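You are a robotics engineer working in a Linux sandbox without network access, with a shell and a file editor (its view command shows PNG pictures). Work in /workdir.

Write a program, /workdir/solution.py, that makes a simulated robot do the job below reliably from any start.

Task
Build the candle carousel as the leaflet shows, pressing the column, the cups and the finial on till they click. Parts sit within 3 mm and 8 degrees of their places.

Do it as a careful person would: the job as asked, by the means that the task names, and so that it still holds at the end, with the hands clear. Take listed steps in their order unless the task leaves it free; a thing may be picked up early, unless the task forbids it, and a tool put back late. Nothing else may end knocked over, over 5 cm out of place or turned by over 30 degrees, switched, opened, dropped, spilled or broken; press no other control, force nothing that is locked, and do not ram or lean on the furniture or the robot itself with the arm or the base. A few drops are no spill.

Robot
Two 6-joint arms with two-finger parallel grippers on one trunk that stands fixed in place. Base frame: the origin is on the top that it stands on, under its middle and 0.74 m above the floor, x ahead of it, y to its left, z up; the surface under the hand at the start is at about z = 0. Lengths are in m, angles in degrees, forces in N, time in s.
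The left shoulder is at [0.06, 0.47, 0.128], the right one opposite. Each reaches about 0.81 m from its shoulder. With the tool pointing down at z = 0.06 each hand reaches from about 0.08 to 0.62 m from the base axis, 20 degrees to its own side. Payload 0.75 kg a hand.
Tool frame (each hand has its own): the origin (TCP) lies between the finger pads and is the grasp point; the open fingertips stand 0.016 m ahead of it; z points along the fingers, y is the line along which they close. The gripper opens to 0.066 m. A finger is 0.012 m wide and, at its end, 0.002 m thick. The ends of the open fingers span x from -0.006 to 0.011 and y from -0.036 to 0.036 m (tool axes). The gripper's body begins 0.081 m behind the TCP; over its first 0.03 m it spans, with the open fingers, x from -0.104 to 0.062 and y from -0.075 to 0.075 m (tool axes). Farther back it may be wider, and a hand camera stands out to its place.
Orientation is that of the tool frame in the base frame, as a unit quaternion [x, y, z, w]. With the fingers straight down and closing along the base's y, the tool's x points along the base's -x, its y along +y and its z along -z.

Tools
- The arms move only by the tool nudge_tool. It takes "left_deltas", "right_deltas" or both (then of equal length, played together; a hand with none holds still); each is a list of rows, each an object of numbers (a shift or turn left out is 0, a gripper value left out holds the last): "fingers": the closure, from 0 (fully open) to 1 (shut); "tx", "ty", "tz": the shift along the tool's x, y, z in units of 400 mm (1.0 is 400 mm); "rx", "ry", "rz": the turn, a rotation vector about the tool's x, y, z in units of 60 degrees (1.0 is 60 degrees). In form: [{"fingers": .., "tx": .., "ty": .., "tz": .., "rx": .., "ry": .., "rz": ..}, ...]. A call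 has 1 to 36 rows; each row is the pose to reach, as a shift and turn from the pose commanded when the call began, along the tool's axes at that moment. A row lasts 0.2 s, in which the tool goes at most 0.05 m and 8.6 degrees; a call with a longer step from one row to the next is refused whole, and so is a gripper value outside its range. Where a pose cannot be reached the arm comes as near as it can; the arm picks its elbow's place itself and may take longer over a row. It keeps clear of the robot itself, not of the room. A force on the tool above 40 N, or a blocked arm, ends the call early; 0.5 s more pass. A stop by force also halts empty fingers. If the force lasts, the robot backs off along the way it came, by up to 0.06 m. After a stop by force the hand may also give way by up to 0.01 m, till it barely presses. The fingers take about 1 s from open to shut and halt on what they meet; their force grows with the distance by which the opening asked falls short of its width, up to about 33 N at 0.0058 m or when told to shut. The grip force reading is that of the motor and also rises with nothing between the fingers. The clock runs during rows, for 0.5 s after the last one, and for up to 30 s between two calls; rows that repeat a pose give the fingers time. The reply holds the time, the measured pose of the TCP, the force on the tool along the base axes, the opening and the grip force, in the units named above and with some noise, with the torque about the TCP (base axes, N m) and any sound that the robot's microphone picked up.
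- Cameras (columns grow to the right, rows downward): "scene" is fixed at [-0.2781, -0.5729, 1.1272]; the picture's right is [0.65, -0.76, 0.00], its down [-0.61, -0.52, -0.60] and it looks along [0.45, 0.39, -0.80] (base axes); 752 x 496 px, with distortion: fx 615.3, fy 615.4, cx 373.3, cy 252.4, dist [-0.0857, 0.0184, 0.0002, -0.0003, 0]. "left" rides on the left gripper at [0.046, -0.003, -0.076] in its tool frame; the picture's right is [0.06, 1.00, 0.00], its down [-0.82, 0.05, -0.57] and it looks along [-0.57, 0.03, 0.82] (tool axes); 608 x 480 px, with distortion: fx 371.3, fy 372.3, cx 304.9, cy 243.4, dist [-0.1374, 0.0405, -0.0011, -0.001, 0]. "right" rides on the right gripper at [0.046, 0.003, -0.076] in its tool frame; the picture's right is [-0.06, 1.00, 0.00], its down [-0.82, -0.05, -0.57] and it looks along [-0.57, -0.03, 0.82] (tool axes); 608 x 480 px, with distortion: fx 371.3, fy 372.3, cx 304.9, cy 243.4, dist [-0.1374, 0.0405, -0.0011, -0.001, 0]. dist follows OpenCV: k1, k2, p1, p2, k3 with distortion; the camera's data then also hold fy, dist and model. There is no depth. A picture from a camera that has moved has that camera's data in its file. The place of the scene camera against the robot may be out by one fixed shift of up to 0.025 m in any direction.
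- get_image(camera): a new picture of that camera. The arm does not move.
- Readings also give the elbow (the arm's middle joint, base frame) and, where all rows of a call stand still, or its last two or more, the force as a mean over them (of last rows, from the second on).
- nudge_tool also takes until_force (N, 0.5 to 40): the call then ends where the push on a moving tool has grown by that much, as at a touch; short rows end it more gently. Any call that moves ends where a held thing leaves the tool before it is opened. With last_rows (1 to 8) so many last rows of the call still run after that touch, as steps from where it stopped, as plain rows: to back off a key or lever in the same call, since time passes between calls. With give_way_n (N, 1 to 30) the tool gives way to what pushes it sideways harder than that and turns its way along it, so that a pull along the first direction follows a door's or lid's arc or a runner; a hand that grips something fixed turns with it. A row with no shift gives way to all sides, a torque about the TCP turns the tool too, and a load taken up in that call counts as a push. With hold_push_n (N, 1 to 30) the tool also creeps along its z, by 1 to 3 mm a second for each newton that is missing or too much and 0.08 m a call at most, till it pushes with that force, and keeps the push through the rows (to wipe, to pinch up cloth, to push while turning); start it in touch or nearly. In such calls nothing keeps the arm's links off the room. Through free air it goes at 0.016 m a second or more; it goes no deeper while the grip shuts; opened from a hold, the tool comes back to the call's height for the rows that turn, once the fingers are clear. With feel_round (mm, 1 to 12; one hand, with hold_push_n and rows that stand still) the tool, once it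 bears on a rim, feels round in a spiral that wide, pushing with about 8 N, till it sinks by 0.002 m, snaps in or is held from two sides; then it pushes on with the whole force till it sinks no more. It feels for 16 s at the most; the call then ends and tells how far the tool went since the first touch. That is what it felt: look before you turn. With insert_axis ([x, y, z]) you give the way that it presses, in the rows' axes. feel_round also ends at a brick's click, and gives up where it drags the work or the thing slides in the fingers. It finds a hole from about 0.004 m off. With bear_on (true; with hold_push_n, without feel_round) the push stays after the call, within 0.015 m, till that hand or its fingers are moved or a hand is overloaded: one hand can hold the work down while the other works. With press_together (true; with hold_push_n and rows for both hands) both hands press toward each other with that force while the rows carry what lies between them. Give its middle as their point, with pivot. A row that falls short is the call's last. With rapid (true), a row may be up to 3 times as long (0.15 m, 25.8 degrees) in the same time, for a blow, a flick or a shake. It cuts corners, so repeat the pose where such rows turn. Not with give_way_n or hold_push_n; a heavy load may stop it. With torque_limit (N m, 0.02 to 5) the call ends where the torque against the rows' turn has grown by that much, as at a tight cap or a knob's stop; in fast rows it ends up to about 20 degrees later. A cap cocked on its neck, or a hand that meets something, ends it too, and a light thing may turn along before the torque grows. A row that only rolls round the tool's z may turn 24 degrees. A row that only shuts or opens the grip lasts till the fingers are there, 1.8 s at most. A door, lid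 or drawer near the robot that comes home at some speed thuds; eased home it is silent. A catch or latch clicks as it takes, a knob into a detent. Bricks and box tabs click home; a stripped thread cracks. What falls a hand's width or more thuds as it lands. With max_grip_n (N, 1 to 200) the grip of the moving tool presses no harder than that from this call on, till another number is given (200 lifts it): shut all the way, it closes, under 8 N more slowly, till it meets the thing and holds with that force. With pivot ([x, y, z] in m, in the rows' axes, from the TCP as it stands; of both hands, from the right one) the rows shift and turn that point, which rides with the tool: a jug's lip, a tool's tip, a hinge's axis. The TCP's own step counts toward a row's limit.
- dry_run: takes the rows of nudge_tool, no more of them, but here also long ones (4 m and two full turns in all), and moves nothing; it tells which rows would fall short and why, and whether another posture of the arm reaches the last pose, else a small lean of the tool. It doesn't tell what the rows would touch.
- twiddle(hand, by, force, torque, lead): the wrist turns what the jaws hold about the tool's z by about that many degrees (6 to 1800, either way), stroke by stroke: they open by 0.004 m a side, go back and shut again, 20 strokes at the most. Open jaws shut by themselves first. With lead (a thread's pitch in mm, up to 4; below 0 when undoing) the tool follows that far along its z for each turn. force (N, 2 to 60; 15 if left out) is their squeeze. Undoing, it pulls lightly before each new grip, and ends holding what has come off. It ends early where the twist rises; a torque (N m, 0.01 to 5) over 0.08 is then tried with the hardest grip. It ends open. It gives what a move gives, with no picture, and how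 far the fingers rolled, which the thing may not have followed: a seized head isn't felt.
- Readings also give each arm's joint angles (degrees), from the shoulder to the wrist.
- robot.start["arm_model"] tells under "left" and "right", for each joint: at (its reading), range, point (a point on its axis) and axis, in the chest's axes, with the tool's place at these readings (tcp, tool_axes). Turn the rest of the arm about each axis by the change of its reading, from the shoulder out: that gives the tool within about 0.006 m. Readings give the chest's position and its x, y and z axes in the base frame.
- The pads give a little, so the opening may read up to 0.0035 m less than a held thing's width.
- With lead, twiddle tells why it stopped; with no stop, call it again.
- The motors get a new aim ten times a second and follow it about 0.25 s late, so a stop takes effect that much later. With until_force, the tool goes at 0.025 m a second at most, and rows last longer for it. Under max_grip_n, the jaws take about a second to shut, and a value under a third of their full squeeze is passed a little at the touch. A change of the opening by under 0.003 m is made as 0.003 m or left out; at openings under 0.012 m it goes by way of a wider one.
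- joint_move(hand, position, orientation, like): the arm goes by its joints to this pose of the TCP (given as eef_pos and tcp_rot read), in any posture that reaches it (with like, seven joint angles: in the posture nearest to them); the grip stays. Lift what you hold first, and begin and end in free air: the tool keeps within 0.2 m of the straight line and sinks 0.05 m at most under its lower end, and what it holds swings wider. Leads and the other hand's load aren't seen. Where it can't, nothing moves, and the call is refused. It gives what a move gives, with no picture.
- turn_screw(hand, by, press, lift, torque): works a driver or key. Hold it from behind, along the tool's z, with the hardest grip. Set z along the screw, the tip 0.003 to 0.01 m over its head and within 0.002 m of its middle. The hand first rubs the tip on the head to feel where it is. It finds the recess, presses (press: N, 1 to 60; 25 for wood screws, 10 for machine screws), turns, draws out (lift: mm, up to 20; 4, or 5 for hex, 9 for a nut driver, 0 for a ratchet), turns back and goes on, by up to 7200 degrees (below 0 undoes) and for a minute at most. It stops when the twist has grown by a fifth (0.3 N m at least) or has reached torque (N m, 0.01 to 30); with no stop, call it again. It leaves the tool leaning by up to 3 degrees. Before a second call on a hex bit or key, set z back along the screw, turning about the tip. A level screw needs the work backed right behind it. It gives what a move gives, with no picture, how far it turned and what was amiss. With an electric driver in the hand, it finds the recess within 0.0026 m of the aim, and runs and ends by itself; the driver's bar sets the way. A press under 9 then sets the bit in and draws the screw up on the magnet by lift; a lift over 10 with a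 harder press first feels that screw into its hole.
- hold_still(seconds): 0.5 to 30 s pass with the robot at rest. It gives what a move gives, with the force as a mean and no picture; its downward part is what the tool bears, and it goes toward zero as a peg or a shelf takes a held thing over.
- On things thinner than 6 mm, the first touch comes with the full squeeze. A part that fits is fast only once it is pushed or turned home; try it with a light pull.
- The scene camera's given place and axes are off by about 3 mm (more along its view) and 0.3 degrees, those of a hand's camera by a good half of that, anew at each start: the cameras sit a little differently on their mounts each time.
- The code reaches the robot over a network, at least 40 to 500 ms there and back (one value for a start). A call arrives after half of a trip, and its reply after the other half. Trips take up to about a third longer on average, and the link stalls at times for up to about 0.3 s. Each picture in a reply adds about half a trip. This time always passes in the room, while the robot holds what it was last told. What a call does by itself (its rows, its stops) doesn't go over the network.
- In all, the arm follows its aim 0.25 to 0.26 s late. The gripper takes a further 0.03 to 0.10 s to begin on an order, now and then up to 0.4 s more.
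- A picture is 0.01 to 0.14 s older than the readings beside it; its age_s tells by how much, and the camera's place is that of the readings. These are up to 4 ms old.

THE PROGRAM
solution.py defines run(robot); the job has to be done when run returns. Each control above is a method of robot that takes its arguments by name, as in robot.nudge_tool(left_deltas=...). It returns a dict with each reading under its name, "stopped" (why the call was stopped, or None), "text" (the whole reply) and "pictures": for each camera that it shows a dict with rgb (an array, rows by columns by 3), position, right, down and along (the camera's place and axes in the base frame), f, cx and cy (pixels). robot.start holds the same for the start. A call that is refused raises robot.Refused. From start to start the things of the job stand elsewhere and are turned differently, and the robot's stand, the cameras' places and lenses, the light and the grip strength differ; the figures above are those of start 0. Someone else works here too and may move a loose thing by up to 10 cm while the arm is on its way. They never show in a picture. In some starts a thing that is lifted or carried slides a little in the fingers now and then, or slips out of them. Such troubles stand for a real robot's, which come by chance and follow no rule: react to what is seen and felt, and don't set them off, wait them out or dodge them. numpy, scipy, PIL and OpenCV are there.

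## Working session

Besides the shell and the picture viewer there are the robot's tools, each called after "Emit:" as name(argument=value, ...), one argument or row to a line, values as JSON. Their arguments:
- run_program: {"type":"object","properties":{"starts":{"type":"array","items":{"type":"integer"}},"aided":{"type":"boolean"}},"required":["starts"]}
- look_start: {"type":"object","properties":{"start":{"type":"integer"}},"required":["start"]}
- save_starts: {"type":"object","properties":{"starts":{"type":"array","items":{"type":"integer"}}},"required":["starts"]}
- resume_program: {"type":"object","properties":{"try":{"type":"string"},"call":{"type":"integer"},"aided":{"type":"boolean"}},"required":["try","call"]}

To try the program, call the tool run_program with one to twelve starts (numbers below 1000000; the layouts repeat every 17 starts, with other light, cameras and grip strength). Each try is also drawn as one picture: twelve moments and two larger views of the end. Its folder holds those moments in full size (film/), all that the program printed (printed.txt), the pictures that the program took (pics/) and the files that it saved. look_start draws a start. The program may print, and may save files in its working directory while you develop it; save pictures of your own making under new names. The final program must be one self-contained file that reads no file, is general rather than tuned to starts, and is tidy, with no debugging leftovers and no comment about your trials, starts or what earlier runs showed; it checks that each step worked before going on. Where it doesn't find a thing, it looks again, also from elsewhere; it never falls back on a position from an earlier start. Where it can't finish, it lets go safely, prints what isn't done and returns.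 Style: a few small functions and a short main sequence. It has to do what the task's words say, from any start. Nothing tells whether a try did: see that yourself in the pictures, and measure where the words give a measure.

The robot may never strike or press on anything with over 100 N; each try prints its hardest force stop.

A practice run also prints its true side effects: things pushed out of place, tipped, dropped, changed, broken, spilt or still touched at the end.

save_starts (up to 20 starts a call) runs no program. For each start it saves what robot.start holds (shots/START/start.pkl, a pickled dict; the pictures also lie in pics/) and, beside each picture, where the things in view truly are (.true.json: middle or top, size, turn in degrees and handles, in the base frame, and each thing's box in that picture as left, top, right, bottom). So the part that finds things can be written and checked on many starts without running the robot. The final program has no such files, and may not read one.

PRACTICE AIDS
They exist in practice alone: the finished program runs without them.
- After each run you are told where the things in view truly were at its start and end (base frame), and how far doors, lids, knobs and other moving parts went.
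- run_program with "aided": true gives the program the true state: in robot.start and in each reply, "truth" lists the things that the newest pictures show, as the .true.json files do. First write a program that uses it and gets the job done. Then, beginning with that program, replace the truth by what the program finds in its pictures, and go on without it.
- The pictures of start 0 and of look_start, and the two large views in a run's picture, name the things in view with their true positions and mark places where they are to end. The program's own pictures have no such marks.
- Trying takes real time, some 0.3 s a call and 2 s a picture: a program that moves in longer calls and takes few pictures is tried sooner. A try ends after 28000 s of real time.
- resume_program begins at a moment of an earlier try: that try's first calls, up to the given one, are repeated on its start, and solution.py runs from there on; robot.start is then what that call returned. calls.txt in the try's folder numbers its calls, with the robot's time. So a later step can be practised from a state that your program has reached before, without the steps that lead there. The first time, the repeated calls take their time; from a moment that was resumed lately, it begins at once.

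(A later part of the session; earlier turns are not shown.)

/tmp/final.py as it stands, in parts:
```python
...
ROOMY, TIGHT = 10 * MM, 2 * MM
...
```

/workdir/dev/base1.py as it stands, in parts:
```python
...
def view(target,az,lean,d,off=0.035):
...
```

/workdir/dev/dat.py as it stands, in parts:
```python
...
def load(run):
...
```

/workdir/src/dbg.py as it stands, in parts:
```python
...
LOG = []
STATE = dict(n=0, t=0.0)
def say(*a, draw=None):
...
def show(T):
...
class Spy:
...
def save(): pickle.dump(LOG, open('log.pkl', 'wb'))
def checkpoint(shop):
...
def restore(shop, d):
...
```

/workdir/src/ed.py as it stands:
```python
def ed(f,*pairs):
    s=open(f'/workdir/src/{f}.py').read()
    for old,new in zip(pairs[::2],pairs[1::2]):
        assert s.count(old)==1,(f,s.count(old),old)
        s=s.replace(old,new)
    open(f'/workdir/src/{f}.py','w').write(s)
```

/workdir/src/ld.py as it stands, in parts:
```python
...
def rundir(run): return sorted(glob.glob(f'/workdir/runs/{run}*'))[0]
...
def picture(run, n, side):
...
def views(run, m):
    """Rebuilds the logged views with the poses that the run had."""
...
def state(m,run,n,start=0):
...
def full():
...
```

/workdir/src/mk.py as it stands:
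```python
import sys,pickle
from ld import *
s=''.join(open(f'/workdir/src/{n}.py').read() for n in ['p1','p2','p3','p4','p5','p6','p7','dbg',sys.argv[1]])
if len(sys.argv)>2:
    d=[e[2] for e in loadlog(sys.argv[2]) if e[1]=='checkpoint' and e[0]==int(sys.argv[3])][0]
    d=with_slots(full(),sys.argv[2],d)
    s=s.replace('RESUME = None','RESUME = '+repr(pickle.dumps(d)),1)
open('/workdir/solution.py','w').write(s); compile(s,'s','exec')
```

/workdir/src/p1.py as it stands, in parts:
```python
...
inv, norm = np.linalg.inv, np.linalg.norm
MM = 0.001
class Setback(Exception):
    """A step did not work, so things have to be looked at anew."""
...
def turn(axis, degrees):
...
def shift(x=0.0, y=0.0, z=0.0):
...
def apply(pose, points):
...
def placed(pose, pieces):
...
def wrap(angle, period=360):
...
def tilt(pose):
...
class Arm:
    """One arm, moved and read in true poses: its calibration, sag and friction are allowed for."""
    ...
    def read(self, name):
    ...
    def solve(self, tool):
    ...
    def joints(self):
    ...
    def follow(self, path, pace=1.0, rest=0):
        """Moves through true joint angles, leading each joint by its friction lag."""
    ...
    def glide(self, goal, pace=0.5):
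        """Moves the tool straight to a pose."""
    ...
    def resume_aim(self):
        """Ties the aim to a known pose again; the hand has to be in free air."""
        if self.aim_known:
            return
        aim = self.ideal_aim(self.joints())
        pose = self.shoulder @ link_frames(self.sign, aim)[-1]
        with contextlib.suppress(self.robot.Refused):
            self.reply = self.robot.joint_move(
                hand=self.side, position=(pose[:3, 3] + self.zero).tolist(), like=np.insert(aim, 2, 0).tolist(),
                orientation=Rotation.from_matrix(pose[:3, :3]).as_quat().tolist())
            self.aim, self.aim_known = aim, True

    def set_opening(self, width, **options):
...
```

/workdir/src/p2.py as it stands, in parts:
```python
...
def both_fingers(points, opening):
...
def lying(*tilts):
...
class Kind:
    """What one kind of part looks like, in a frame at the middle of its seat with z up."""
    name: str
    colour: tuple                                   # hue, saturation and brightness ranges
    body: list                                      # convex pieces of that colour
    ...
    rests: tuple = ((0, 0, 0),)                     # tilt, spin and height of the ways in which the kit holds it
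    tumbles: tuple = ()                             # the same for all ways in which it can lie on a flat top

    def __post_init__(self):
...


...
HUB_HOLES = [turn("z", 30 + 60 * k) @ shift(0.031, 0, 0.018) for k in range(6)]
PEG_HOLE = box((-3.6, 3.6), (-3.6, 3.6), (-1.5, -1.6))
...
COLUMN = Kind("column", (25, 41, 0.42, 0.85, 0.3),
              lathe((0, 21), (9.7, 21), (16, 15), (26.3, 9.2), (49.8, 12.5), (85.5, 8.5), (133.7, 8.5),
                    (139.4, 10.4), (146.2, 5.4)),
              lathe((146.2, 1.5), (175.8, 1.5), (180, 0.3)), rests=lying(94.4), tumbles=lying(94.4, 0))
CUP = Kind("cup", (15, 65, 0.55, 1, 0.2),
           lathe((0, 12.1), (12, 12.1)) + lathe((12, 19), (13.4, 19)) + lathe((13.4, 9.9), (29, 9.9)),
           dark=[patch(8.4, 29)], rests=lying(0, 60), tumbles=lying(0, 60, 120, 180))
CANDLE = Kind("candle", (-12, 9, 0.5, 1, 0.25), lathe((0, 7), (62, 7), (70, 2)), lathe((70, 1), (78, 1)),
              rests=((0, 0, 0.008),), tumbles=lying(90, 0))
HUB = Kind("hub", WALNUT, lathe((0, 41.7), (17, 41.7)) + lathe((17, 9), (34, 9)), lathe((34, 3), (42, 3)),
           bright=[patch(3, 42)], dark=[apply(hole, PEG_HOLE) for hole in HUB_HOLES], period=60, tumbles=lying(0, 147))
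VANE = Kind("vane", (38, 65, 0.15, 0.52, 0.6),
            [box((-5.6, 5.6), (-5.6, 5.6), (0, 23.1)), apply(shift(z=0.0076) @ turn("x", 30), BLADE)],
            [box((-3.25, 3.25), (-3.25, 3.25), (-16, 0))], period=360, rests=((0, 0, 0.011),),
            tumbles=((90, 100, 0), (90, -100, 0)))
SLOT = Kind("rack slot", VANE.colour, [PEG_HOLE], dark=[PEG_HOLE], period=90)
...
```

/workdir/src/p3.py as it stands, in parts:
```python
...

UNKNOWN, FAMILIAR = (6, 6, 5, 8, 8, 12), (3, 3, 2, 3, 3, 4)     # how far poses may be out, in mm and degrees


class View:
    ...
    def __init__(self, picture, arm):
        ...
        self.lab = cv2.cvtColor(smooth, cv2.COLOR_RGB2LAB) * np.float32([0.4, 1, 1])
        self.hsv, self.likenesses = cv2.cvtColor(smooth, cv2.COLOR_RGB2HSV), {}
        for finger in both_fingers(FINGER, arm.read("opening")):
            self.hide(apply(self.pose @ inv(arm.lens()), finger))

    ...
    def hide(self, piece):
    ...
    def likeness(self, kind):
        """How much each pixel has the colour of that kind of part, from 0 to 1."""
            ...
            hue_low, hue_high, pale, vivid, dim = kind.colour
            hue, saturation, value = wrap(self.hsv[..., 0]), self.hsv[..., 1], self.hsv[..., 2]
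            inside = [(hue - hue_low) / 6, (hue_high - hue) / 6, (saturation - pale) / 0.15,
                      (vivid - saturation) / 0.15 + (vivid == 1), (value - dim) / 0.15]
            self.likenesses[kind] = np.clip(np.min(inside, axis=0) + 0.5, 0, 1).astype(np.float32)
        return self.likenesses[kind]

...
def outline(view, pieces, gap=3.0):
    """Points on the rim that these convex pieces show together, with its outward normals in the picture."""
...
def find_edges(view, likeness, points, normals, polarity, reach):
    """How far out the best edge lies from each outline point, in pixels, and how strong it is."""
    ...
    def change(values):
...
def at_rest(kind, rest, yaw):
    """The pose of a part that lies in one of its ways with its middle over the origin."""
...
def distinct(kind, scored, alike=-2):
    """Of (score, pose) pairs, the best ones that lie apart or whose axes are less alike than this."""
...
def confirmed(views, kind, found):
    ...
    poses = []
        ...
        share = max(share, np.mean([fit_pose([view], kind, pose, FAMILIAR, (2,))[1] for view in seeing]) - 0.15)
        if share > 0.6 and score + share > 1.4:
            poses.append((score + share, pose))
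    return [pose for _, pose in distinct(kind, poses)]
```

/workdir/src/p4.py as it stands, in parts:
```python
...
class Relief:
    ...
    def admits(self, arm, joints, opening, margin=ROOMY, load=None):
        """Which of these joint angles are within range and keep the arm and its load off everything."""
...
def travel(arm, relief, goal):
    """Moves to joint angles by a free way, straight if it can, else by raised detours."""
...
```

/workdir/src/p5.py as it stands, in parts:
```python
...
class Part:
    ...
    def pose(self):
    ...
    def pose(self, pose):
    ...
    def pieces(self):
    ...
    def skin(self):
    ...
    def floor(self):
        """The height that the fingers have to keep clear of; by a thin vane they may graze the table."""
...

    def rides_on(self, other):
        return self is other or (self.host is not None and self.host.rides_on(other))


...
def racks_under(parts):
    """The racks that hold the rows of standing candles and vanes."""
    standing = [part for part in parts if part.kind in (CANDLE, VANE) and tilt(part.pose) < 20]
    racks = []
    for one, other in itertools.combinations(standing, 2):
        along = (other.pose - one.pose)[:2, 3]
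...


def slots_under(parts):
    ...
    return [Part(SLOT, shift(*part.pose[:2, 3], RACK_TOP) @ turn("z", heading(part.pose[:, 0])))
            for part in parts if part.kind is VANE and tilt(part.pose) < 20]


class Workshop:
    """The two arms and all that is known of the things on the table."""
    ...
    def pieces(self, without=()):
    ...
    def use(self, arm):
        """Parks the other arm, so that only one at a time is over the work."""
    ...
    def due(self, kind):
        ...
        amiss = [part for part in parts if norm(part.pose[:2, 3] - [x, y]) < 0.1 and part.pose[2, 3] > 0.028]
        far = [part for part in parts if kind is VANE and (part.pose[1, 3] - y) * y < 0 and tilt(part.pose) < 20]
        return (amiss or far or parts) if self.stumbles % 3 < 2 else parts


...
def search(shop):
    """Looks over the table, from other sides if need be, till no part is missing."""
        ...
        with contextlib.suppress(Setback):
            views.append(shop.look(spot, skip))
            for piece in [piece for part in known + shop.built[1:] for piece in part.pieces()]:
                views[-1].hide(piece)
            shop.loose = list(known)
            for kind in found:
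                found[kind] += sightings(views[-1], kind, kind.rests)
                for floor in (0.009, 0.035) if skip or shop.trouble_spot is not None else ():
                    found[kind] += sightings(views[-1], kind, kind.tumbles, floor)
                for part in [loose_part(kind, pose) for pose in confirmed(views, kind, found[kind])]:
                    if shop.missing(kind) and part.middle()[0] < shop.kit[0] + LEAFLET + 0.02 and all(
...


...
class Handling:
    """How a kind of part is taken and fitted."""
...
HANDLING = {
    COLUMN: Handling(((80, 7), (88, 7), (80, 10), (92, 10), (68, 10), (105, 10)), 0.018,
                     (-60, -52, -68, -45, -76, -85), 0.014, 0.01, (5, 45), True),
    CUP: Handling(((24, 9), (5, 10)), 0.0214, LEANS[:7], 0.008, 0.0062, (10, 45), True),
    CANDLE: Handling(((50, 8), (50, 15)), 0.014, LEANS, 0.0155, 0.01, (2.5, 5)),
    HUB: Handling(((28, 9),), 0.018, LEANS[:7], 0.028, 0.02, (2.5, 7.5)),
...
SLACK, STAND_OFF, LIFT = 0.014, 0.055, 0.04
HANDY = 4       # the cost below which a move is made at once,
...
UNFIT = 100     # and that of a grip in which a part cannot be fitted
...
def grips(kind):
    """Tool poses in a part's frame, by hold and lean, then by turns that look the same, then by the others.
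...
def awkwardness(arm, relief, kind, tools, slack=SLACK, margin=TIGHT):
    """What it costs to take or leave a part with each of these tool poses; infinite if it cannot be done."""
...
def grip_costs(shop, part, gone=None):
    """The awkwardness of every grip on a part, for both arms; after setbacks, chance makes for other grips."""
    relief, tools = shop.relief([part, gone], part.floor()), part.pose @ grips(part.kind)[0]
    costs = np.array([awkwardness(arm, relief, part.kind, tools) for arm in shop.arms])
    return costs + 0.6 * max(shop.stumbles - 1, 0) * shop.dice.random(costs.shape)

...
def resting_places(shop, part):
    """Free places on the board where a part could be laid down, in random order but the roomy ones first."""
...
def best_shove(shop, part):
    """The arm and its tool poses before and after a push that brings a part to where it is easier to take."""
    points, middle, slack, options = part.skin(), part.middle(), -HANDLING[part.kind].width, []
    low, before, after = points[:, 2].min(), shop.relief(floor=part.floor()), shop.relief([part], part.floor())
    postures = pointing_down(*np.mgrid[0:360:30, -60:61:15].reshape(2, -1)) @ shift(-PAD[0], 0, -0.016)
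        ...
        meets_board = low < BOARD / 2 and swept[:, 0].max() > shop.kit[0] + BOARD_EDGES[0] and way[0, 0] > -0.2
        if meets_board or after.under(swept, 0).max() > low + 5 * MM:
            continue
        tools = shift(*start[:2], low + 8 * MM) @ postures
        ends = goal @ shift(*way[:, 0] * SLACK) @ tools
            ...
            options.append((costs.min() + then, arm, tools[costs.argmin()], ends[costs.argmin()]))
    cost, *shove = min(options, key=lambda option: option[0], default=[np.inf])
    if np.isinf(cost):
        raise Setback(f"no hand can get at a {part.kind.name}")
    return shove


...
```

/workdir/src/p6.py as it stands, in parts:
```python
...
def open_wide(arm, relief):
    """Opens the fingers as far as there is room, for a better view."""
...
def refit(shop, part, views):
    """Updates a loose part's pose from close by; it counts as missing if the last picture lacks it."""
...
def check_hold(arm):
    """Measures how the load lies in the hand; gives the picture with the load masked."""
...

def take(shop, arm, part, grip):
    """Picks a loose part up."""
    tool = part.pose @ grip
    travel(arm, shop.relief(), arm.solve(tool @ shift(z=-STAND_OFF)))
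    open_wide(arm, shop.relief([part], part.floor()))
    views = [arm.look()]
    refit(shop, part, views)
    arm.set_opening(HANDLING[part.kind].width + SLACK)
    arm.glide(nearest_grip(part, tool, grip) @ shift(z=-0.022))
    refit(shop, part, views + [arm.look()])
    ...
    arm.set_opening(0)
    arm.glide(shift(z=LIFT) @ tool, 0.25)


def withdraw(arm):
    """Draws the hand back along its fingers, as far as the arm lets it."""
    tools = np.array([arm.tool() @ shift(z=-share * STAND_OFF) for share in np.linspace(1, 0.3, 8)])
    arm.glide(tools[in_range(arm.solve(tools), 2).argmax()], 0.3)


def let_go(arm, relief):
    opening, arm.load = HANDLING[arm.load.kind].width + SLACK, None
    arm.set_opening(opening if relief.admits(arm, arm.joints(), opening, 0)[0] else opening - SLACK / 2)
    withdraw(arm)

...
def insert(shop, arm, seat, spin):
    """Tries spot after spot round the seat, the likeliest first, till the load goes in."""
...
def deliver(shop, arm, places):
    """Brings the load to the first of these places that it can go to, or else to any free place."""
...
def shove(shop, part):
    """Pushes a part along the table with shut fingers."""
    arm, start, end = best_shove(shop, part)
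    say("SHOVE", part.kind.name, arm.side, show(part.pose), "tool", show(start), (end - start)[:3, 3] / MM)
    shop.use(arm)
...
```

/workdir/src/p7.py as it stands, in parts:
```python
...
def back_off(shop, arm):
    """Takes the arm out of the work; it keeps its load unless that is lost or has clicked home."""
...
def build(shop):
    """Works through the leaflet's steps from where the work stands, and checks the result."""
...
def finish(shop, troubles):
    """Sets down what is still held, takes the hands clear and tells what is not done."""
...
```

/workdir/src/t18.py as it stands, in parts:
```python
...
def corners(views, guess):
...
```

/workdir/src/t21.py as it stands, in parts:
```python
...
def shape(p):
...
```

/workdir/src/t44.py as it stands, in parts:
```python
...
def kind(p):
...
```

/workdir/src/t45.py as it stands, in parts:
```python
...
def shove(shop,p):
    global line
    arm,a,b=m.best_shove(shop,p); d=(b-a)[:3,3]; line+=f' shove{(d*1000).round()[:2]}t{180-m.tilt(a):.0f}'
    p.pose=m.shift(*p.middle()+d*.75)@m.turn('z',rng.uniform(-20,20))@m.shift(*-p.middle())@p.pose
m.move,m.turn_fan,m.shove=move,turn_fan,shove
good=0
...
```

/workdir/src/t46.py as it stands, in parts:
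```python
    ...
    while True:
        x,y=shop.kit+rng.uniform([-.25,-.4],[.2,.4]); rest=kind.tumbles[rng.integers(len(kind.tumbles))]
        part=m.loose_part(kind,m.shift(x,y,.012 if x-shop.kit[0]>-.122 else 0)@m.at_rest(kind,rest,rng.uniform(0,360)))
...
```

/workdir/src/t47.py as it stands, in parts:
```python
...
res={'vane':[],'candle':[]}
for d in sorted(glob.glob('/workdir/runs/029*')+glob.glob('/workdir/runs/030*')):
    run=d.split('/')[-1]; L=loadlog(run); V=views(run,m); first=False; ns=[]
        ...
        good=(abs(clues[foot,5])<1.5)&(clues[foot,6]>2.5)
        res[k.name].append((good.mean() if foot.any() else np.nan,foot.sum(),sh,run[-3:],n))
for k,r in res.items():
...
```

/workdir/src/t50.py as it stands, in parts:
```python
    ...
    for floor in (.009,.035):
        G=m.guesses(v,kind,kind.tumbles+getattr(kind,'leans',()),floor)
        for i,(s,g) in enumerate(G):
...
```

```bash
cd /workdir/src; export OMP_NUM_THREADS=1; python - <<'E'
from ed import ed
ed('p1','''            self.reply = self.robot.joint_move(
                hand=self.side, position=(pose[:3, 3] + self.zero).tolist(), like=np.insert(aim, 2, 0).tolist(),
                orientation=Rotation.from_matrix(pose[:3, :3]).as_quat().tolist())
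''','''            self.reply = self.robot.joint_move(
                hand=self.side, position=(pose[:3, 3] + self.zero).tolist(), like=np.insert(aim, 2, 0).tolist(),
                orientation=Rotation.from_matrix(pose[:3, :3]).as_quat().tolist())
''')
ed('p3','''UNKNOWN, FAMILIAR = (6, 6, 5, 8, 8, 12), (3, 3, 2, 3, 3, 4)     # how far poses may be out, in mm and degrees
''','''UNKNOWN, FAMILIAR = (6, 6, 5, 8, 8, 12), (3, 3, 2, 3, 3, 4)     # how far poses may be out, in mm and degrees
SHADE = np.array([-9, 0.2, -0.25])                              # what shade does to hue, saturation and brightness
''','''        self.hsv, self.likenesses = cv2.cvtColor(smooth, cv2.COLOR_RGB2HSV), {}
''','''        self.hsv, self.shades, self.likenesses = cv2.cvtColor(smooth, cv2.COLOR_RGB2HSV), [0], {}
''','''            hue, saturation, value = wrap(self.hsv[..., 0]), self.hsv[..., 1], self.hsv[..., 2]
            inside = [(hue - hue_low) / 6, (hue_high - hue) / 6, (saturation - pale) / 0.15,
                      (vivid - saturation) / 0.15 + (vivid == 1), (value - dim) / 0.15]
            self.likenesses[kind] = np.clip(np.min(inside, axis=0) + 0.5, 0, 1).astype(np.float32)
''','''            hue, saturation, value = np.moveaxis([self.hsv - shade * SHADE for shade in self.shades], -1, 0)
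            inside = [(wrap(hue) - hue_low) / 6, (hue_high - wrap(hue)) / 6, (saturation - pale) / 0.15,
                      (vivid - saturation) / 0.15 + (vivid == 1), (value - dim) / 0.15]
            self.likenesses[kind] = np.clip(np.min(inside, axis=0).max(0) + 0.5, 0, 1).astype(np.float32)
''','''        if share > 0.6 and score + share > 1.4:
''','''        say("confirm", kind.name, f"{score:.2f} {share:.2f} {len(seeing)}", show(pose))
        if share > 0.6 and score + share > 1.4:
''')
ed('p2','''    tumbles: tuple = ()                             # the same for all ways in which it can lie on a flat top
''','''    tumbles: tuple = ()                             # the same for all ways in which it lies firmly on a flat top
    teeters: tuple = ()                             # and for those in which it lies barely, or leans on something
''','''dark=[apply(hole, PEG_HOLE) for hole in HUB_HOLES], period=60, tumbles=lying(0, 147))''','''dark=[apply(hole, PEG_HOLE) for hole in HUB_HOLES], period=60,
           tumbles=lying(0, 147), teeters=lying(35, 70, 110))''','''            tumbles=((90, 100, 0), (90, -100, 0)))''','''            tumbles=((90, 100, 0), (90, -100, 0)), teeters=((146, 71, 0), (118, 90, 0), (35, -100, 0)))''')
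ed('p5','''            views.append(shop.look(spot, skip))
            for piece in [piece for part in known + shop.built[1:] for piece in part.pieces()]:
                views[-1].hide(piece)
''','''            views.append(shop.look(spot, skip))
            views[-1].shades = range(1 + skip % 2)
            for piece in sum([part.pieces() for part in known + shop.built[1:]], shop.racks if skip % 2 else []):
                views[-1].hide(piece)
''','''kind.tumbles, floor)
                for part in''','''kind.tumbles + kind.teeters, floor)
                for part in''')
E
cat > t51.py <<'E'
"""t51 run:checkpoint ...: replays the search that followed a setback, with the logged pictures"""
from ld import *
import os,time,re
m=full()
for a in sys.argv[1:]:
    run,n=a.split(':'); n=int(n); V=views(run,m); shop=state(m,run,n); shop.trouble_spot=np.zeros(3)
    for arm in shop.arms: arm.load=None
    rows=[(int(l[1:].split()[0]),l) for l in open(rundir(run)+'/say.txt') if l[0]=='[']
    S=[]
    for k,l in rows:
        if k>n and '] search' in l: S.append((k,int(re.search(r'\] (\d) \[',l)[1])))
        elif S and re.search('SETBACK|MOVE|SHOVE',l): break
    S=S[:int(os.environ.get('N',18))]; it=iter(S); used=[]; last={}
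    def look(*a): used.append(next(it)[0]); last.clear(); return V.n(used[-1])
    shop.look=look; m.search_spots=lambda shop:((None,s) for _,s in S); before=list(shop.loose); t=time.time()
    m.say=lambda *a,**k: a[0]=='confirm' and last.update({a[2]:a[3]})
    m.search(shop); new=[p for p in shop.loose if p not in before]
    print(a,'views',len(used),'of',len(S),[(p.kind.name,m.show(p.pose)) for p in new],[k for k,v in last.items() if any(m.show(p.pose)[:12]==v[:12] for p in new)] or list(last)[:3],f'{time.time()-t:.0f}s',flush=True)
E
python t51.py 030_start418:1153 030_start418:1408 030_start422:1324 030_start424:984 030_start424:1154 030_start424:1529 030_start420:604 030_start415:952 030_start416:1337 030_start408:1130 2>&1 | cut -c1-220
```

```text
030_start418:1153 views 2 of 18 [('vane', '[ 435.2 -113.    18.8] t91.4@-121 y-31.2')] ['1.21 0.97 2'] 4s
030_start418:1408 views 2 of 18 [('vane', '[ 442.3 -152.1   20.4] t91.2@-155 y-64.7')] ['1.13 0.96 2'] 4s
030_start422:1324 views 2 of 18 [('vane', '[444.8 -10.6  38.2] t144.4@-60 y47.7')] ['1.23 0.99 2'] 5s
030_start424:984 views 2 of 2 [('vane', '[ 362.9 -112.3   37.6] t144.1@-145 y-38.7')] ['1.24 1.00 2'] 4s
030_start424:1154 views 2 of 3 [('vane', '[ 375.6 -112.7   38.5] t144.6@-151 y-43.3')] ['1.27 0.96 2'] 7s
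030_start424:1529 views 2 of 18 [('finial', '[546.4 166.8  18.5] t84.7@124 y124.4')] ['0.88 1.00 1'] 1s
030_start420:604 views 18 of 18 [] [] 37s
030_start415:952 views 18 of 18 [] ['0.61 0.36 3', '0.57 0.11 4'] 30s
030_start416:1337 views 13 of 13 [('vane', '[336.8 170.1  46.4] t98.7@180 y89.9')] ['0.76 0.72 1'] 16s
030_start408:1130 views 2 of 2 [('vane', '[465.4 175.4  16.8] t81.6@122 y30.2')] ['1.10 0.90 2'] 4s
```

```bash
cd /workdir/src; export OMP_NUM_THREADS=1; sed -i "s/getattr(kind,'leans',())/kind.teeters/" t50.py; python t50.py 030_start420 604 837 hub 414 -52 50 | cut -c1-200
```

```text
624 ['#0 0.66>0.40/0.65 t58', '#1 0.63>0.73/0.59 t47', '#2 0.63>0.42/0.61 t122', '#3 0.62>0.73/0.60 t134', '#4 0.52>0.92/0.61 t134', '#5 0.49>0.96/0.59 t46'] ['[419.  -46.5  52. ] t133.8@142 y-53.8']
627 ['#0 0.52>0.30/0.66 t114', '#1 0.47>0.60/0.64 t80', '#2 0.45>0.63/0.61 t100', '#3 0.43>0.21/0.72 t67', '#5 0.39>0.26/0.67 t30', '#6 0.38>0.28/0.64 t109'] ['[418.8 -46.8  54.2] t134.0@142 y-55.7']
630 ['#0 0.65>0.49/0.62 t59', '#1 0.61>0.51/0.60 t122', '#2 0.58>0.94/0.60 t134', '#3 0.56>0.94/0.59 t46', '#4 0.54>0.66/0.63 t26', '#5 0.52>0.65/0.60 t153'] ['[418.8 -47.   54.2] t134.0@142 y-40.7']
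632 ['#0 0.47>0.28/0.45 t109', '#1 0.46>0.33/0.42 t65', '#2 0.43>0.44/0.64 t141', '#3 0.42>0.87/0.61 t45', '#8 0.39>0.29/0.36 t66', '#9 0.39>0.28/0.45 t36'] ['[418.6 -47.   53.9] t134.6@142 y-42.7']
638 ['#0 0.64>0.62/0.61 t102', '#1 0.58>0.58/0.66 t79', '#2 0.46>0.73/0.66 t46', '#3 0.46>0.78/0.61 t134', '#4 0.40>0.27/0.68 t70', '#6 0.39>0.34/0.66 t111'] ['[418.6 -47.1  53.6] t134.4@141 y-43.3']
644 ['#0 0.55>0.63/0.27 t2', '#1 0.49>0.76/0.26 t146', '#2 0.47>0.81/0.25 t50', '#3 0.43>0.67/0.28 t151', '#5 0.41>0.33/0.30 t155', '#7 0.38>0.42/0.29 t115'] ['[418.6 -47.1  53.6] t134.4@141 y-43.3']
655 ['#0 0.39>0.26/0.33 t112', '#1 0.37>0.53/0.24 t70', '#2 0.35>0.33/0.28 t102'] ['[418.7 -47.   53.8] t134.5@141 y-43.5']
697 ['#0 0.75>0.53/0.53 t120', '#1 0.73>0.48/0.52 t59', '#2 0.61>0.70/0.51 t31', '#3 0.59>0.86/0.48 t142', '#4 0.53>0.57/0.60 t150', '#5 0.52>0.69/0.52 t30'] ['[418.6 -47.   54.1] t134.3@141 y-43.2']
711 ['#0 0.63>0.55/0.59 t54', '#1 0.61>0.54/0.60 t125', '#2 0.59>0.70/0.59 t144', '#3 0.59>0.59/0.59 t31', '#4 0.53>0.75/0.59 t37', '#5 0.51>0.45/0.61 t141'] ['[418.6 -47.   54. ] t134.3@141 y-43.5']
723 ['#0 0.45>0.38/0.53 t148', '#1 0.44>0.43/0.55 t106', '#2 0.44>0.39/0.43 t32', '#3 0.43>0.40/0.37 t100', '#4 0.43>0.67/0.35 t135', '#5 0.42>0.51/0.37 t40'] ['[418.7 -47.   54.1] t134.4@141 y-43.7']
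767 ['#0 0.66>0.79/0.48 t125', '#1 0.65>0.78/0.48 t141', '#2 0.63>0.75/0.46 t40', '#3 0.63>0.80/0.46 t52', '#4 0.59>0.64/0.45 t54', '#5 0.59>0.49/0.46 t125'] ['[418.7 -47.   54. ] t134.3@141 y-43.0']
770 ['#1 0.40>0.19/0.68 t71', '#4 0.37>0.24/0.69 t116', '#5 0.36>0.23/0.65 t32', '#7 0.35>0.52/0.65 t78'] ['[418.7 -47.   54. ] t134.4@141 y-43.3']
```

View /tmp/a.png

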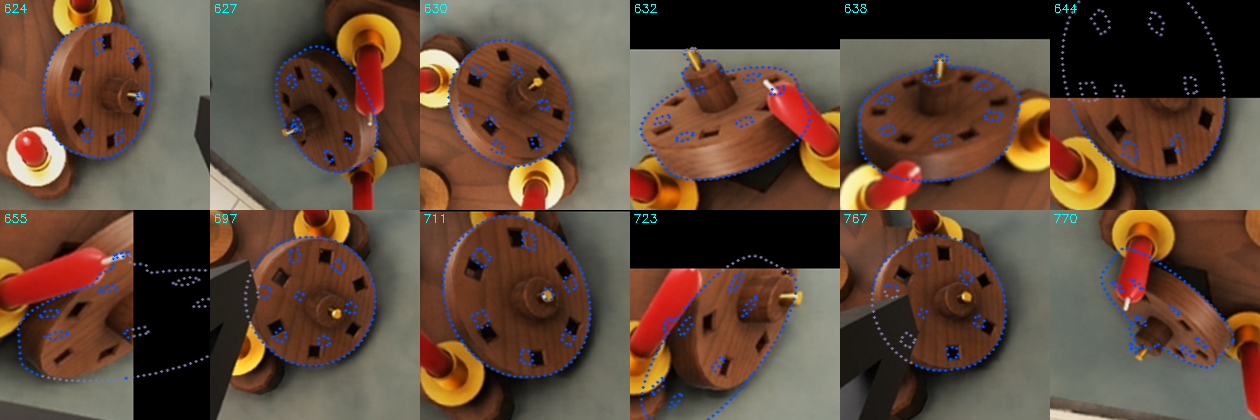

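```bash
cd /workdir/src; export OMP_NUM_THREADS=1; python - <<'E'
from ed import ed
ed('p3','''            points, normals, total = points[shown], normals[shown], total + len(points)
''','''            points, normals, total = points[shown], normals[shown], total + len(points) * (not polarity)
''','''    return change(state), found.sum() / max(len(found), 20), len(found) / total
''','''    return change(state), found.sum() / max(len(found), 20), np.count_nonzero(slopes[:, 6]) / total
''','''    for score, pose in distinct(kind, found):
        shares''','''    for score, pose in distinct(kind, found, 0.8):
        shares''')
ed('p2','teeters=lying(35, 70, 110))','teeters=lying(35, 70))')
ed('p5','''VANE: Handling(((19.5, 11), (19, 15)), 0.011''','''VANE: Handling(((19.5, 11), (19, 15), (21.5, 15), (-10, 14)), 0.011''',
'''(0.1 * how.leans.index(lean) if lean in how.leans else UNFIT)''','''(0.1 * how.leans.index(lean) if lean in how.leans and height > 0 else UNFIT)''')
ed('p6','HANDLING[arm.load.kind].width - 6 * MM','HANDLING[arm.load.kind].width - 7 * MM')
E
python t51.py 030_start420:604 030_start418:1153 030_start424:984 030_start408:286 030_start415:288 030_start410:123 030_start411:498 2>&1 | cut -c1-220
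sed -i 's/rest=kind.tumbles\[rng.integers(len(kind.tumbles))\]/R=kind.tumbles+kind.teeters[:1]*(kind is m.VANE); rest=R[rng.integers(len(R))]/' t45.py t46.py; python t46.py 030_start422 1174 vane 1 300; python - <<'E'
from ld import *
m=full(); shop=state(m,'030_start411',1272); p=shop.loose[0]; kind=p.kind
relief,tools=shop.relief([p],p.floor()),p.pose@m.grips(kind)[0]
for a in [(),(m.SLACK/2,0)]: print([np.isfinite(m.awkwardness(arm,relief,kind,tools,*a)).sum() for arm in shop.arms])
for run,n in [('030_start410',1410),('030_start424',2465)]:
  shop=state(m,run,n); p=shop.loose[0]; kind=p.kind
  relief,tools=shop.relief([p],p.floor()),p.pose@m.grips(kind)[0]
  for a in [(),(m.SLACK/2,0)]: print(run,shop.kit,[np.isfinite(m.awkwardness(arm,relief,kind,tools,*a)).sum() for arm in shop.arms])
E
```

```text
030_start420:604 views 2 of 18 [('hub', '[409.2 -39.3  41.9] t45.8@-38 y-58.2')] ['0.90 0.96 2'] 5s
030_start418:1153 views 2 of 18 [('vane', '[ 435.2 -113.    18.8] t91.4@-121 y-31.2')] ['1.21 0.97 2'] 3s
030_start424:984 views 2 of 2 [('vane', '[ 362.9 -112.3   37.6] t144.1@-145 y-38.7')] ['1.24 1.00 2'] 3s
030_start408:286 views 2 of 2 [('cup', '[ 343.7 -338.6   38. ] t179.0@-31 y149.5')] ['1.28 1.00 2'] 1s
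030_start415:288 views 4 of 4 [('cup', '[ 215.7 -219.8   37.7] t179.8@63 y-116.6')] ['1.22 1.00 4', '1.20 0.98 4'] 8s
030_start410:123 views 2 of 2 [('column', '[293.1  41.8  33.8] t97.1@136 y-43.5')] ['1.09 0.96 1'] 4s
030_start411:498 views 2 of 2 [('candle', '[282.5 149.   15.8] t1.9@6 y6.1')] ['1.28 1.00 2'] 0s
vane [248  13  39]
[np.int64(0), np.int64(1)]
[np.int64(0), np.int64(8)]
030_start410 [ 0.3 -0. ] [np.int64(0), np.int64(0)]
030_start410 [ 0.3 -0. ] [np.int64(0), np.int64(0)]
030_start424 [0.3 0. ] [np.int64(0), np.int64(0)]
030_start424 [0.3 0. ] [np.int64(0), np.int64(0)]
```

```bash
cd /workdir/src; export OMP_NUM_THREADS=1; grep -h SETBACK ../runs/02[5-9]*/say.txt ../runs/030*/say.txt | sed -E 's/^[^]]*] //; s/row [0-9]+//' | cut -c1-80 | sort | uniq -c | sort -rn | head -24
python - <<'E'
from ed import ed
ed('p6','''def take(shop, arm, part, grip):
    """Picks a loose part up."""
    tool = part.pose @ grip
    travel(arm, shop.relief(), arm.solve(tool @ shift(z=-STAND_OFF)))
    open_wide(arm, shop.relief([part], part.floor()))
    views = [arm.look()]
    refit(shop, part, views)
    arm.set_opening(HANDLING[part.kind].width + SLACK)
''','''def open_round(arm, relief, kind, joints):
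    """Opens the fingers enough for a part, less generously where room is short."""
    opening = HANDLING[kind].width + SLACK
    arm.set_opening(opening if relief.admits(arm, joints, opening, 0)[0] else opening - SLACK / 2)


def foot_share(view, kind, pose):
    """How much of the outline of a part's lower end shows in a picture."""
    points, normals = outline(view, placed(pose, kind.pieces))
    foot = apply(inv(pose), points)[:, 2] < kind.corners[:, 2].min() + 0.012
    gaps, strengths = find_edges(view, view.likeness(kind), points[foot], normals[foot], 0, 3)
    return np.mean((abs(gaps) < 1.5) & (strengths > 2.5))


def take(shop, arm, part, grip):
    """Picks a loose part up; if it sticks in its rack and lifts that too, both are set down again."""
    tool, relief = part.pose @ grip, shop.relief([part], part.floor())
    travel(arm, shop.relief(), arm.solve(tool @ shift(z=-STAND_OFF)))
    open_wide(arm, relief)
    views = [arm.look()]
    refit(shop, part, views)
    open_round(arm, relief, part.kind, arm.solve(tool))
''','''    arm.glide(shift(z=LIFT) @ tool, 0.25)


def withdraw''','''    arm.glide(shift(z=LIFT) @ tool, 0.25)
    if part.is_racked() and foot_share(check_hold(arm), part.kind, arm.tool() @ arm.load.pose) < 0.15:
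        arm.glide(tool, 0.15)
        let_go(arm, relief)
        raise Setback(f"a {part.kind.name} sticks in its rack")


def withdraw''','''    opening, arm.load = HANDLING[arm.load.kind].width + SLACK, None
    arm.set_opening(opening if relief.admits(arm, arm.joints(), opening, 0)[0] else opening - SLACK / 2)
''','''    kind, arm.load = arm.load.kind, None
    open_round(arm, relief, kind, arm.joints())
''','''    """Pushes a part along the table with shut fingers."""
    arm, start, end = best_shove(shop, part)
''','''    """Pushes a part along the table with shut fingers; whether that can be done or not, it is then sought anew."""
    arm, start, end = best_shove(shop, part)
    if not arm:
        return shop.loose.remove(part)
''')
ed('p5','''    def rides_on(''','''    def is_racked(self):
        return self.kind in (CANDLE, VANE) and tilt(self.pose) < 20

    def rides_on(''','''    standing = [part for part in parts if part.kind in (CANDLE, VANE) and tilt(part.pose) < 20]
    racks = []
    for one, other in itertools.combinations(standing, 2):''','''    racks = []
    for one, other in itertools.combinations([part for part in parts if part.is_racked()], 2):''',
'''if part.kind is VANE and tilt(part.pose) < 20]''','''if part.kind is VANE and part.is_racked()]''',
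'''* y < 0 and tilt(part.pose) < 20]''','''* y < 0 and part.is_racked()]''',
'''    """The awkwardness of every grip on a part, for both arms; after setbacks, chance makes for other grips."""
    relief, tools = shop.relief([part, gone], part.floor()), part.pose @ grips(part.kind)[0]
    costs = np.array([awkwardness(arm, relief, part.kind, tools) for arm in shop.arms])
''','''    """The awkwardness of every grip on a part, for both arms; after setbacks, tight ones and chance come in."""
    relief, tools = shop.relief([part, gone], part.floor()), part.pose @ grips(part.kind)[0]
    costs = np.array([awkwardness(arm, relief, part.kind, tools) for arm in shop.arms])
    if shop.stumbles and part in shop.loose:
        tight = [awkwardness(arm, relief, part.kind, tools, SLACK / 2, 0) for arm in shop.arms]
        costs = np.minimum(costs, np.add(tight, HANDY))
''','''    points, middle, slack, options = part.skin(), part.middle(), -HANDLING[part.kind].width, []
''','''    points, slack, options = part.skin(), -HANDLING[part.kind].width, [(UNFIT, None, None, None)]
    middle = (part.middle() + apply(part.pose, [[0, 0, HANDLING[part.kind].holds[0][0] * MM]])[0]) / 2
''','''        if meets_board or after.under''','''        if meets_board or np.ptp(along) > np.ptp(across) + 0.04 or after.under''','low + 8 * MM) @ postures','low + 6 * MM) @ postures',
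'''    cost, *shove = min(options, key=lambda option: option[0], default=[np.inf])
    if np.isinf(cost):
        raise Setback(f"no hand can get at a {part.kind.name}")
    return shove
''','''    return min(options, key=lambda option: option[0])[1:]
''')
ed('p7','''    for arm in shop.arms:
        with contextlib.suppress(*troubles):
            shop.use(arm)
            back_off(shop, arm)
            if arm.load:
                deliver(shop, arm, [])
                back_off(shop, arm)
''','''    for arm in shop.arms:
        for _ in range(3):
            with contextlib.suppress(*troubles):
                shop.use(arm)
                back_off(shop, arm)
                if not arm.load:
                    break
                deliver(shop, arm, resting_places(shop, arm.load))
''')
s=open('t47.py').read()
s=s.replace("res[k.name].append((good.mean() if foot.any() else np.nan,","res[k.name].append((m.foot_share(v,k,dr['pose']),").replace("sorted(glob.glob('/workdir/runs/029*')","sorted(glob.glob('/workdir/runs/027*')+glob.glob('/workdir/runs/029*')")
open('t47.py','w').write(s)
s=open('t45.py').read()
s=s.replace("arm,a,b=m.best_shove(shop,p); d=","arm,a,b=m.best_shove(shop,p)\n    if not arm: raise m.Setback('get at')\n    d=")
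open('t45.py','w').write(s)
E
python t47.py | sed 's/np.float64//g'
```

```text
     24 SETBACK a vane is not where it was
     23 SETBACK no hand can bring a vane to its seat
     18 SETBACK no hand can get at a vane
     18 SETBACK a vane lay where no hand could take it
     15 SETBACK a cup is not where it was
     14 SETBACK no hand can get at a finial
     14 SETBACK dropped vane
     10 SETBACK no finial is to be seen
      8 SETBACK no hand can bring a cup to its seat
      8 SETBACK dropped finial
      7 SETBACK the right arm fell short: stopped in  (right hand): the held thing left 
      7 SETBACK the hub is not where it was
      7 SETBACK no hub is to be seen
      6 SETBACK the finial did not stay in its seat
      6 SETBACK no vane is to be seen
      5 SETBACK the left arm fell short: stopped in  (left hand): the held thing left th
      5 SETBACK it found no way there; nothing moved
      5 SETBACK dropped candle
      3 SETBACK the vane cannot be set down as it is held
      3 SETBACK the star base is not where it was
      2 SETBACK the right arm does not reach that far
      2 SETBACK the rack slot is not where it was
      2 SETBACK the cup does not go into its seat
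      2 SETBACK dropped cup
vane 204 nan 0
[((0.02), 44, 0.63, '424', 1152), ((0.04), 28, 0.6, '413', 897), ((0.08), 47, 0.65, '424', 1191), ((0.31), 12, 0.89, '394', 890), ((0.37), 43, 0.82, '391', 843), ((0.38), 12, 0.87, '397', 956), ((0.43), 23, 0.77, '380', 1051), ((0.48), 22, 0.81, '422', 1051), ((0.5), 12, 0.87, '410', 1096), ((0.52), 41, 0.65, '376', 767)] [0.6 0.8]
candle 170 nan 0
[((0.8), 39, 0.93, '404', 432), ((0.83), 40, 0.93, '388', 453), ((0.84), 42, 0.92, '383', 488), ((0.85), 42, 0.94, '403', 429), ((0.93), 54, 0.86, '386', 415), ((0.93), 45, 0.95, '374', 399), ((0.95), 38, 0.89, '382', 509), ((0.95), 39, 0.95, '395', 506), ((0.97), 30, 0.85, '380', 754), ((0.97), 31, 0.96, '402', 558)] [1. 1.]
```

```bash
cd /workdir/src; export OMP_NUM_THREADS=1; grep checkpoint ../runs/029_start403/say.txt | cut -d' ' -f1 | tr '\n' ' '; echo; timeout 560 python t45.py 029_start403 859 vane 5 14 | cut -c1-200
```

```text
[103 [146 [243 [286 [331 [371 [408 [458 [500 [544 [581 [622 [666 [706 [817 [859 [900 [947 [988 [1029 [1052 
[153. 361.] t90@84: L90>t90 L68>t3 L30 OK 33s
[514. 290.] t146@141:! shove[-9. 61.]t15! shove[-7. 40.]t15! shove[ 22. -47.]t45! shove[ -2. -44.]t45! shove[ -9. -58.]t45! L-90>t90 L75>t3 TURN-120 L45 OK 111s
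[159. 137.] t146@-47:! shove[-10. -43.]t30! shove[12. 40.]t30! shove[ 6. 48.]t30! shove[-34.  20.]t30! shove[-43.  19.]t45! shove[-28. -29.]t30! shove[-41. -13.]t30! shove[-18. -35.]t45! R-90>t90 R75>
[ 226. -115.] t90@-177: R-75>t90 R60>t3 R30 OK 21s
[ 227. -328.] t90@-24: R-60>t3 TURN-30 R30 OK 12s
[464. -81.] t146@144:! shove[-43.  14.]t30!!x!x!x!x!x!x!x!x FAIL 42s
[228. 181.] t90@-117:! shove[-23.  54.]t30! L-90>t90 L68>t3 L30 OK 34s
[413.  90.] t146@-21:!!x!x!x!x!x!x!x!x!x FAIL 27s
[ 508. -116.] t90@0:! shove[-36. -98.]t15! R90>t90 TURN120 TURN60 R-60>t3 R30 OK 30s
[499. 308.] t90@118: L90>t90 L-105>t90 L68>t3 L30 OK 28s
[163. 262.] t146@50: L105>t90 L68>t3 L30 OK 20s
```

```bash
cd /workdir/src; export OMP_NUM_THREADS=1; cat > t49.py <<'E'
from ld import *
m=full(); kind=m.VANE
T,R=m.grips(kind); print(T.shape,R.shape)
for rest in kind.tumbles+((146,71,0),):
    P=m.shift(.3,-.3,.012)@m.at_rest(kind,rest,0); print(rest,m.show(P))
    tools=P@T; tips=np.concatenate(m.both_fingers(m.FINGER_SKIN,.025))
    for i,j in np.ndindex(tools.shape[0],tools.shape[2]):
        t=tools[i,0,j]; g=T[i,0,j]; h=m.apply(g,[m.PAD])[0,2]
        if np.isfinite(R[i,j]) and abs(t[2,1])<.35 and t[2,2]<-.5 and h<0:
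            low=m.apply(t,tips)[:,2].min(); hand=m.apply(t,m.HAND_SKIN)[:,2].min()
            print('  spin',j*90,'lean',round(np.degrees(np.arctan2(-(m.turn('z',-90*j)@g)[0,2],-g[2,2]))),'tilt',round(180-m.tilt(t)),'tips',round((low-.012)*1000,1),'hand',round(hand*1000),end=';')
    print()
E
python t49.py
```

```text
(104, 1, 4, 4, 4) (104, 4)
(90, 100, 0) [ 290.5 -339.8   18.5] t90.0@0 y90.0
  spin 270 lean -135 tilt 46 tips -1.4 hand 34;  spin 90 lean 120 tilt 31 tips -0.6 hand 55;  spin 90 lean 105 tilt 18 tips 0.6 hand 82;  spin 90 lean 90 tilt 10 tips 2.0 hand 90;  spin 90 lean 75 tilt 18 tips 0.6 hand 81;  spin 90 lean 68 tilt 24 tips 0.0 hand 71;  spin 270 lean -60 tilt 31 tips -0.6 hand 55;  spin 90 lean 60 tilt 31 tips -0.5 hand 59;  spin 270 lean -68 tilt 24 tips 0.0 hand 75;  spin 270 lean -75 tilt 18 tips 0.6 hand 82;  spin 270 lean -90 tilt 10 tips 2.0 hand 90;  spin 270 lean -105 tilt 18 tips 0.6 hand 81;  spin 270 lean -120 tilt 31 tips -0.5 hand 59;  spin 90 lean 135 tilt 46 tips -1.5 hand 16;
(90, -100, 0) [ 290.5 -260.2   18.5] t90.0@0 y-90.0
  spin 90 lean -135 tilt 46 tips -1.4 hand 34;  spin 270 lean 120 tilt 31 tips -0.6 hand 55;  spin 270 lean 105 tilt 18 tips 0.6 hand 82;  spin 270 lean 90 tilt 10 tips 2.0 hand 90;  spin 270 lean 75 tilt 18 tips 0.6 hand 81;  spin 90 lean -75 tilt 18 tips 0.6 hand 82;  spin 90 lean -90 tilt 10 tips 2.0 hand 90;  spin 90 lean -105 tilt 18 tips 0.6 hand 81;  spin 90 lean -120 tilt 31 tips -0.5 hand 59;  spin 270 lean 135 tilt 46 tips -1.5 hand 16;
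(146, 71, 0) [ 305.6 -338.2   35.1] t146.0@0 y105.9
  spin 270 lean -135 tilt 16 tips 25.6 hand 108;  spin 90 lean 120 tilt 29 tips 24.5 hand 88;  spin 270 lean -150 tilt 11 tips 26.6 hand 113;  spin 90 lean 105 tilt 44 tips 23.5 hand 63;  spin 90 lean -165 tilt 48 tips 23.2 hand 34;  spin 270 lean -165 tilt 20 tips 25.2 hand 102;  spin 90 lean 90 tilt 58 tips 23.0 hand 37;  spin 90 lean -180 tilt 34 tips 24.1 hand 73;  spin 270 lean -180 tilt 34 tips 24.1 hand 80;  spin 270 lean -90 tilt 58 tips 22.9 hand 8;  spin 90 lean 165 tilt 20 tips 25.2 hand 104;  spin 270 lean 165 tilt 48 tips 23.3 hand 54;  spin 270 lean -105 tilt 44 tips 23.5 hand 47;  spin 90 lean 150 tilt 11 tips 26.6 hand 113;  spin 270 lean -120 tilt 29 tips 24.4 hand 86;  spin 90 lean 135 tilt 16 tips 25.7 hand 108;
```

```bash
cd /workdir/src; export OMP_NUM_THREADS=1; python - <<'E'
from ed import ed
ed('p5','- TIGHT * (self.kind is VANE)','- 3.2 * MM * (self.kind is VANE)','(-10, 14))','(-9.5, 14.5))')
E
timeout 560 python t45.py 029_start403 859 vane 5 14 | cut -c1-160
```

```text
[153. 361.] t90@84: L90>t90 L68>t3 L30 OK 28s
[514. 290.] t146@141:! shove[-9. 61.]t15! L-120>t90 R60>t3 R15 OK 39s
[158.  50.] t146@98: L105>t90 L68>t3 L30 OK 21s
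[135.  14.] t90@157: L90>t90 L68>t3 L30 OK 26s
[ 226. -115.] t90@-177: R-75>t90 R45 OK 13s
[ 227. -328.] t90@-24: TURN-45 R-45 OK 3s
[464. -81.] t146@144:! shove[-43.  14.]t30!!x!x!x!x!x!x!x!x FAIL 54s
[228. 181.] t90@-117:! shove[-23.  54.]t30! L-90>t90 L68>t3 L30 OK 46s
[413.  90.] t146@-21:!!x!x!x!x!x!x!x!x!x FAIL 32s
[ 508. -116.] t90@0:! shove[-36. -98.]t15! R90>t90 TURN120 TURN60 R45 OK 23s
[499. 308.] t90@118: L-120>t90 R-60>t3 R30 OK 25s
[163. 262.] t146@50: L105>t90 L68>t3 L30 OK 24s
[176. 267.] t146@161:! shove[-40.   2.]t30! shove[-40. -16.]t30! shove[-42.  -2.]t30! shove[21. 40.]t0! shove[-45. -14.]t30! shove[ 7. 41.]t45! shove[-29. -35.]
[ 218. -196.] t90@18: R60>t3 TURN-30 R30 OK 16s
11 of 14
```

```bash
cd /workdir/src; export OMP_NUM_THREADS=1; python - <<'E'
from ed import ed
ed('p5','(21.5, 15)','(21.5, 12)')
E
cat > x9.py <<'E'
RESUME = None
_take_stock, _travel, _take, _advance = take_stock, travel, take, advance
DROPS, COUNT = {}, {}
class Enough(Exception): pass
def take_stock(shop):
    global RESUME
    if RESUME: restore(shop, pickle.loads(RESUME)); RESUME = None
    elif shop.built: checkpoint(shop); LOG[-1][2]['setback'] = True
    if not STATE.pop('skip', False): _take_stock(shop); checkpoint(shop)
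def take(shop, arm, part, grip):
    _take(shop, arm, part, grip)
    if not shop.stumbles:
        COUNT[part.kind] = COUNT.get(part.kind, 0) + 1
        STATE['drop'] = DROPS.pop((part.kind, COUNT[part.kind]), None)
def advance(shop, seats):
    if seats[0].kind is VANE: raise Enough
    _advance(shop, seats)
def travel(arm, relief, goal):
    share = arm.load and STATE.pop('drop', None)
    if share and share > 1: STATE['drop'], share = 1, None
    if not share: return _travel(arm, relief, goal)
    arm.follow = lambda path, **k: Arm.follow(arm, path[:max(1, int(share * len(path)))])
    try: _travel(arm, relief, goal)
    finally: del arm.follow
    say('DROP', arm.load.kind.name, show(arm.tool() @ arm.load.pose))
    arm.set_opening(HANDLING[arm.load.kind].width + 0.012)
    raise Setback(f'dropped {arm.load.kind.name}')
def run(robot):
    rng = np.random.default_rng(int(abs(np.sum(robot.start['left_eef_pos']) * 1e6)))
    keys = [(COLUMN, 1)] * int(rng.random() < 0.6) + [(CUP, int(k) + 1) for k in rng.permutation(5)[:4]] + [(CANDLE, int(k) + 1) for k in rng.permutation(5)[:2]] + [(HUB, 1)]
    for key in keys: DROPS[key] = rng.uniform(0.25, 1.25)
    try:
        robot = Spy(robot); shop, troubles = Workshop(robot), (Setback, robot.Refused)
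        try:
            while shop.stumbles < 7:
                try: take_stock(shop); build(shop); break
                except troubles as trouble: say('SETBACK', trouble); shop.stumbles += 1
            print('GIVEN UP'); say('GIVEN UP')
        except Enough: print('built up to the hub')
        finish(shop, troubles)
    except Exception: say(traceback.format_exc()[-900:]); print('CRASH')
    finally: save()
E
python mk.py x9
```

```text
(no output)
```

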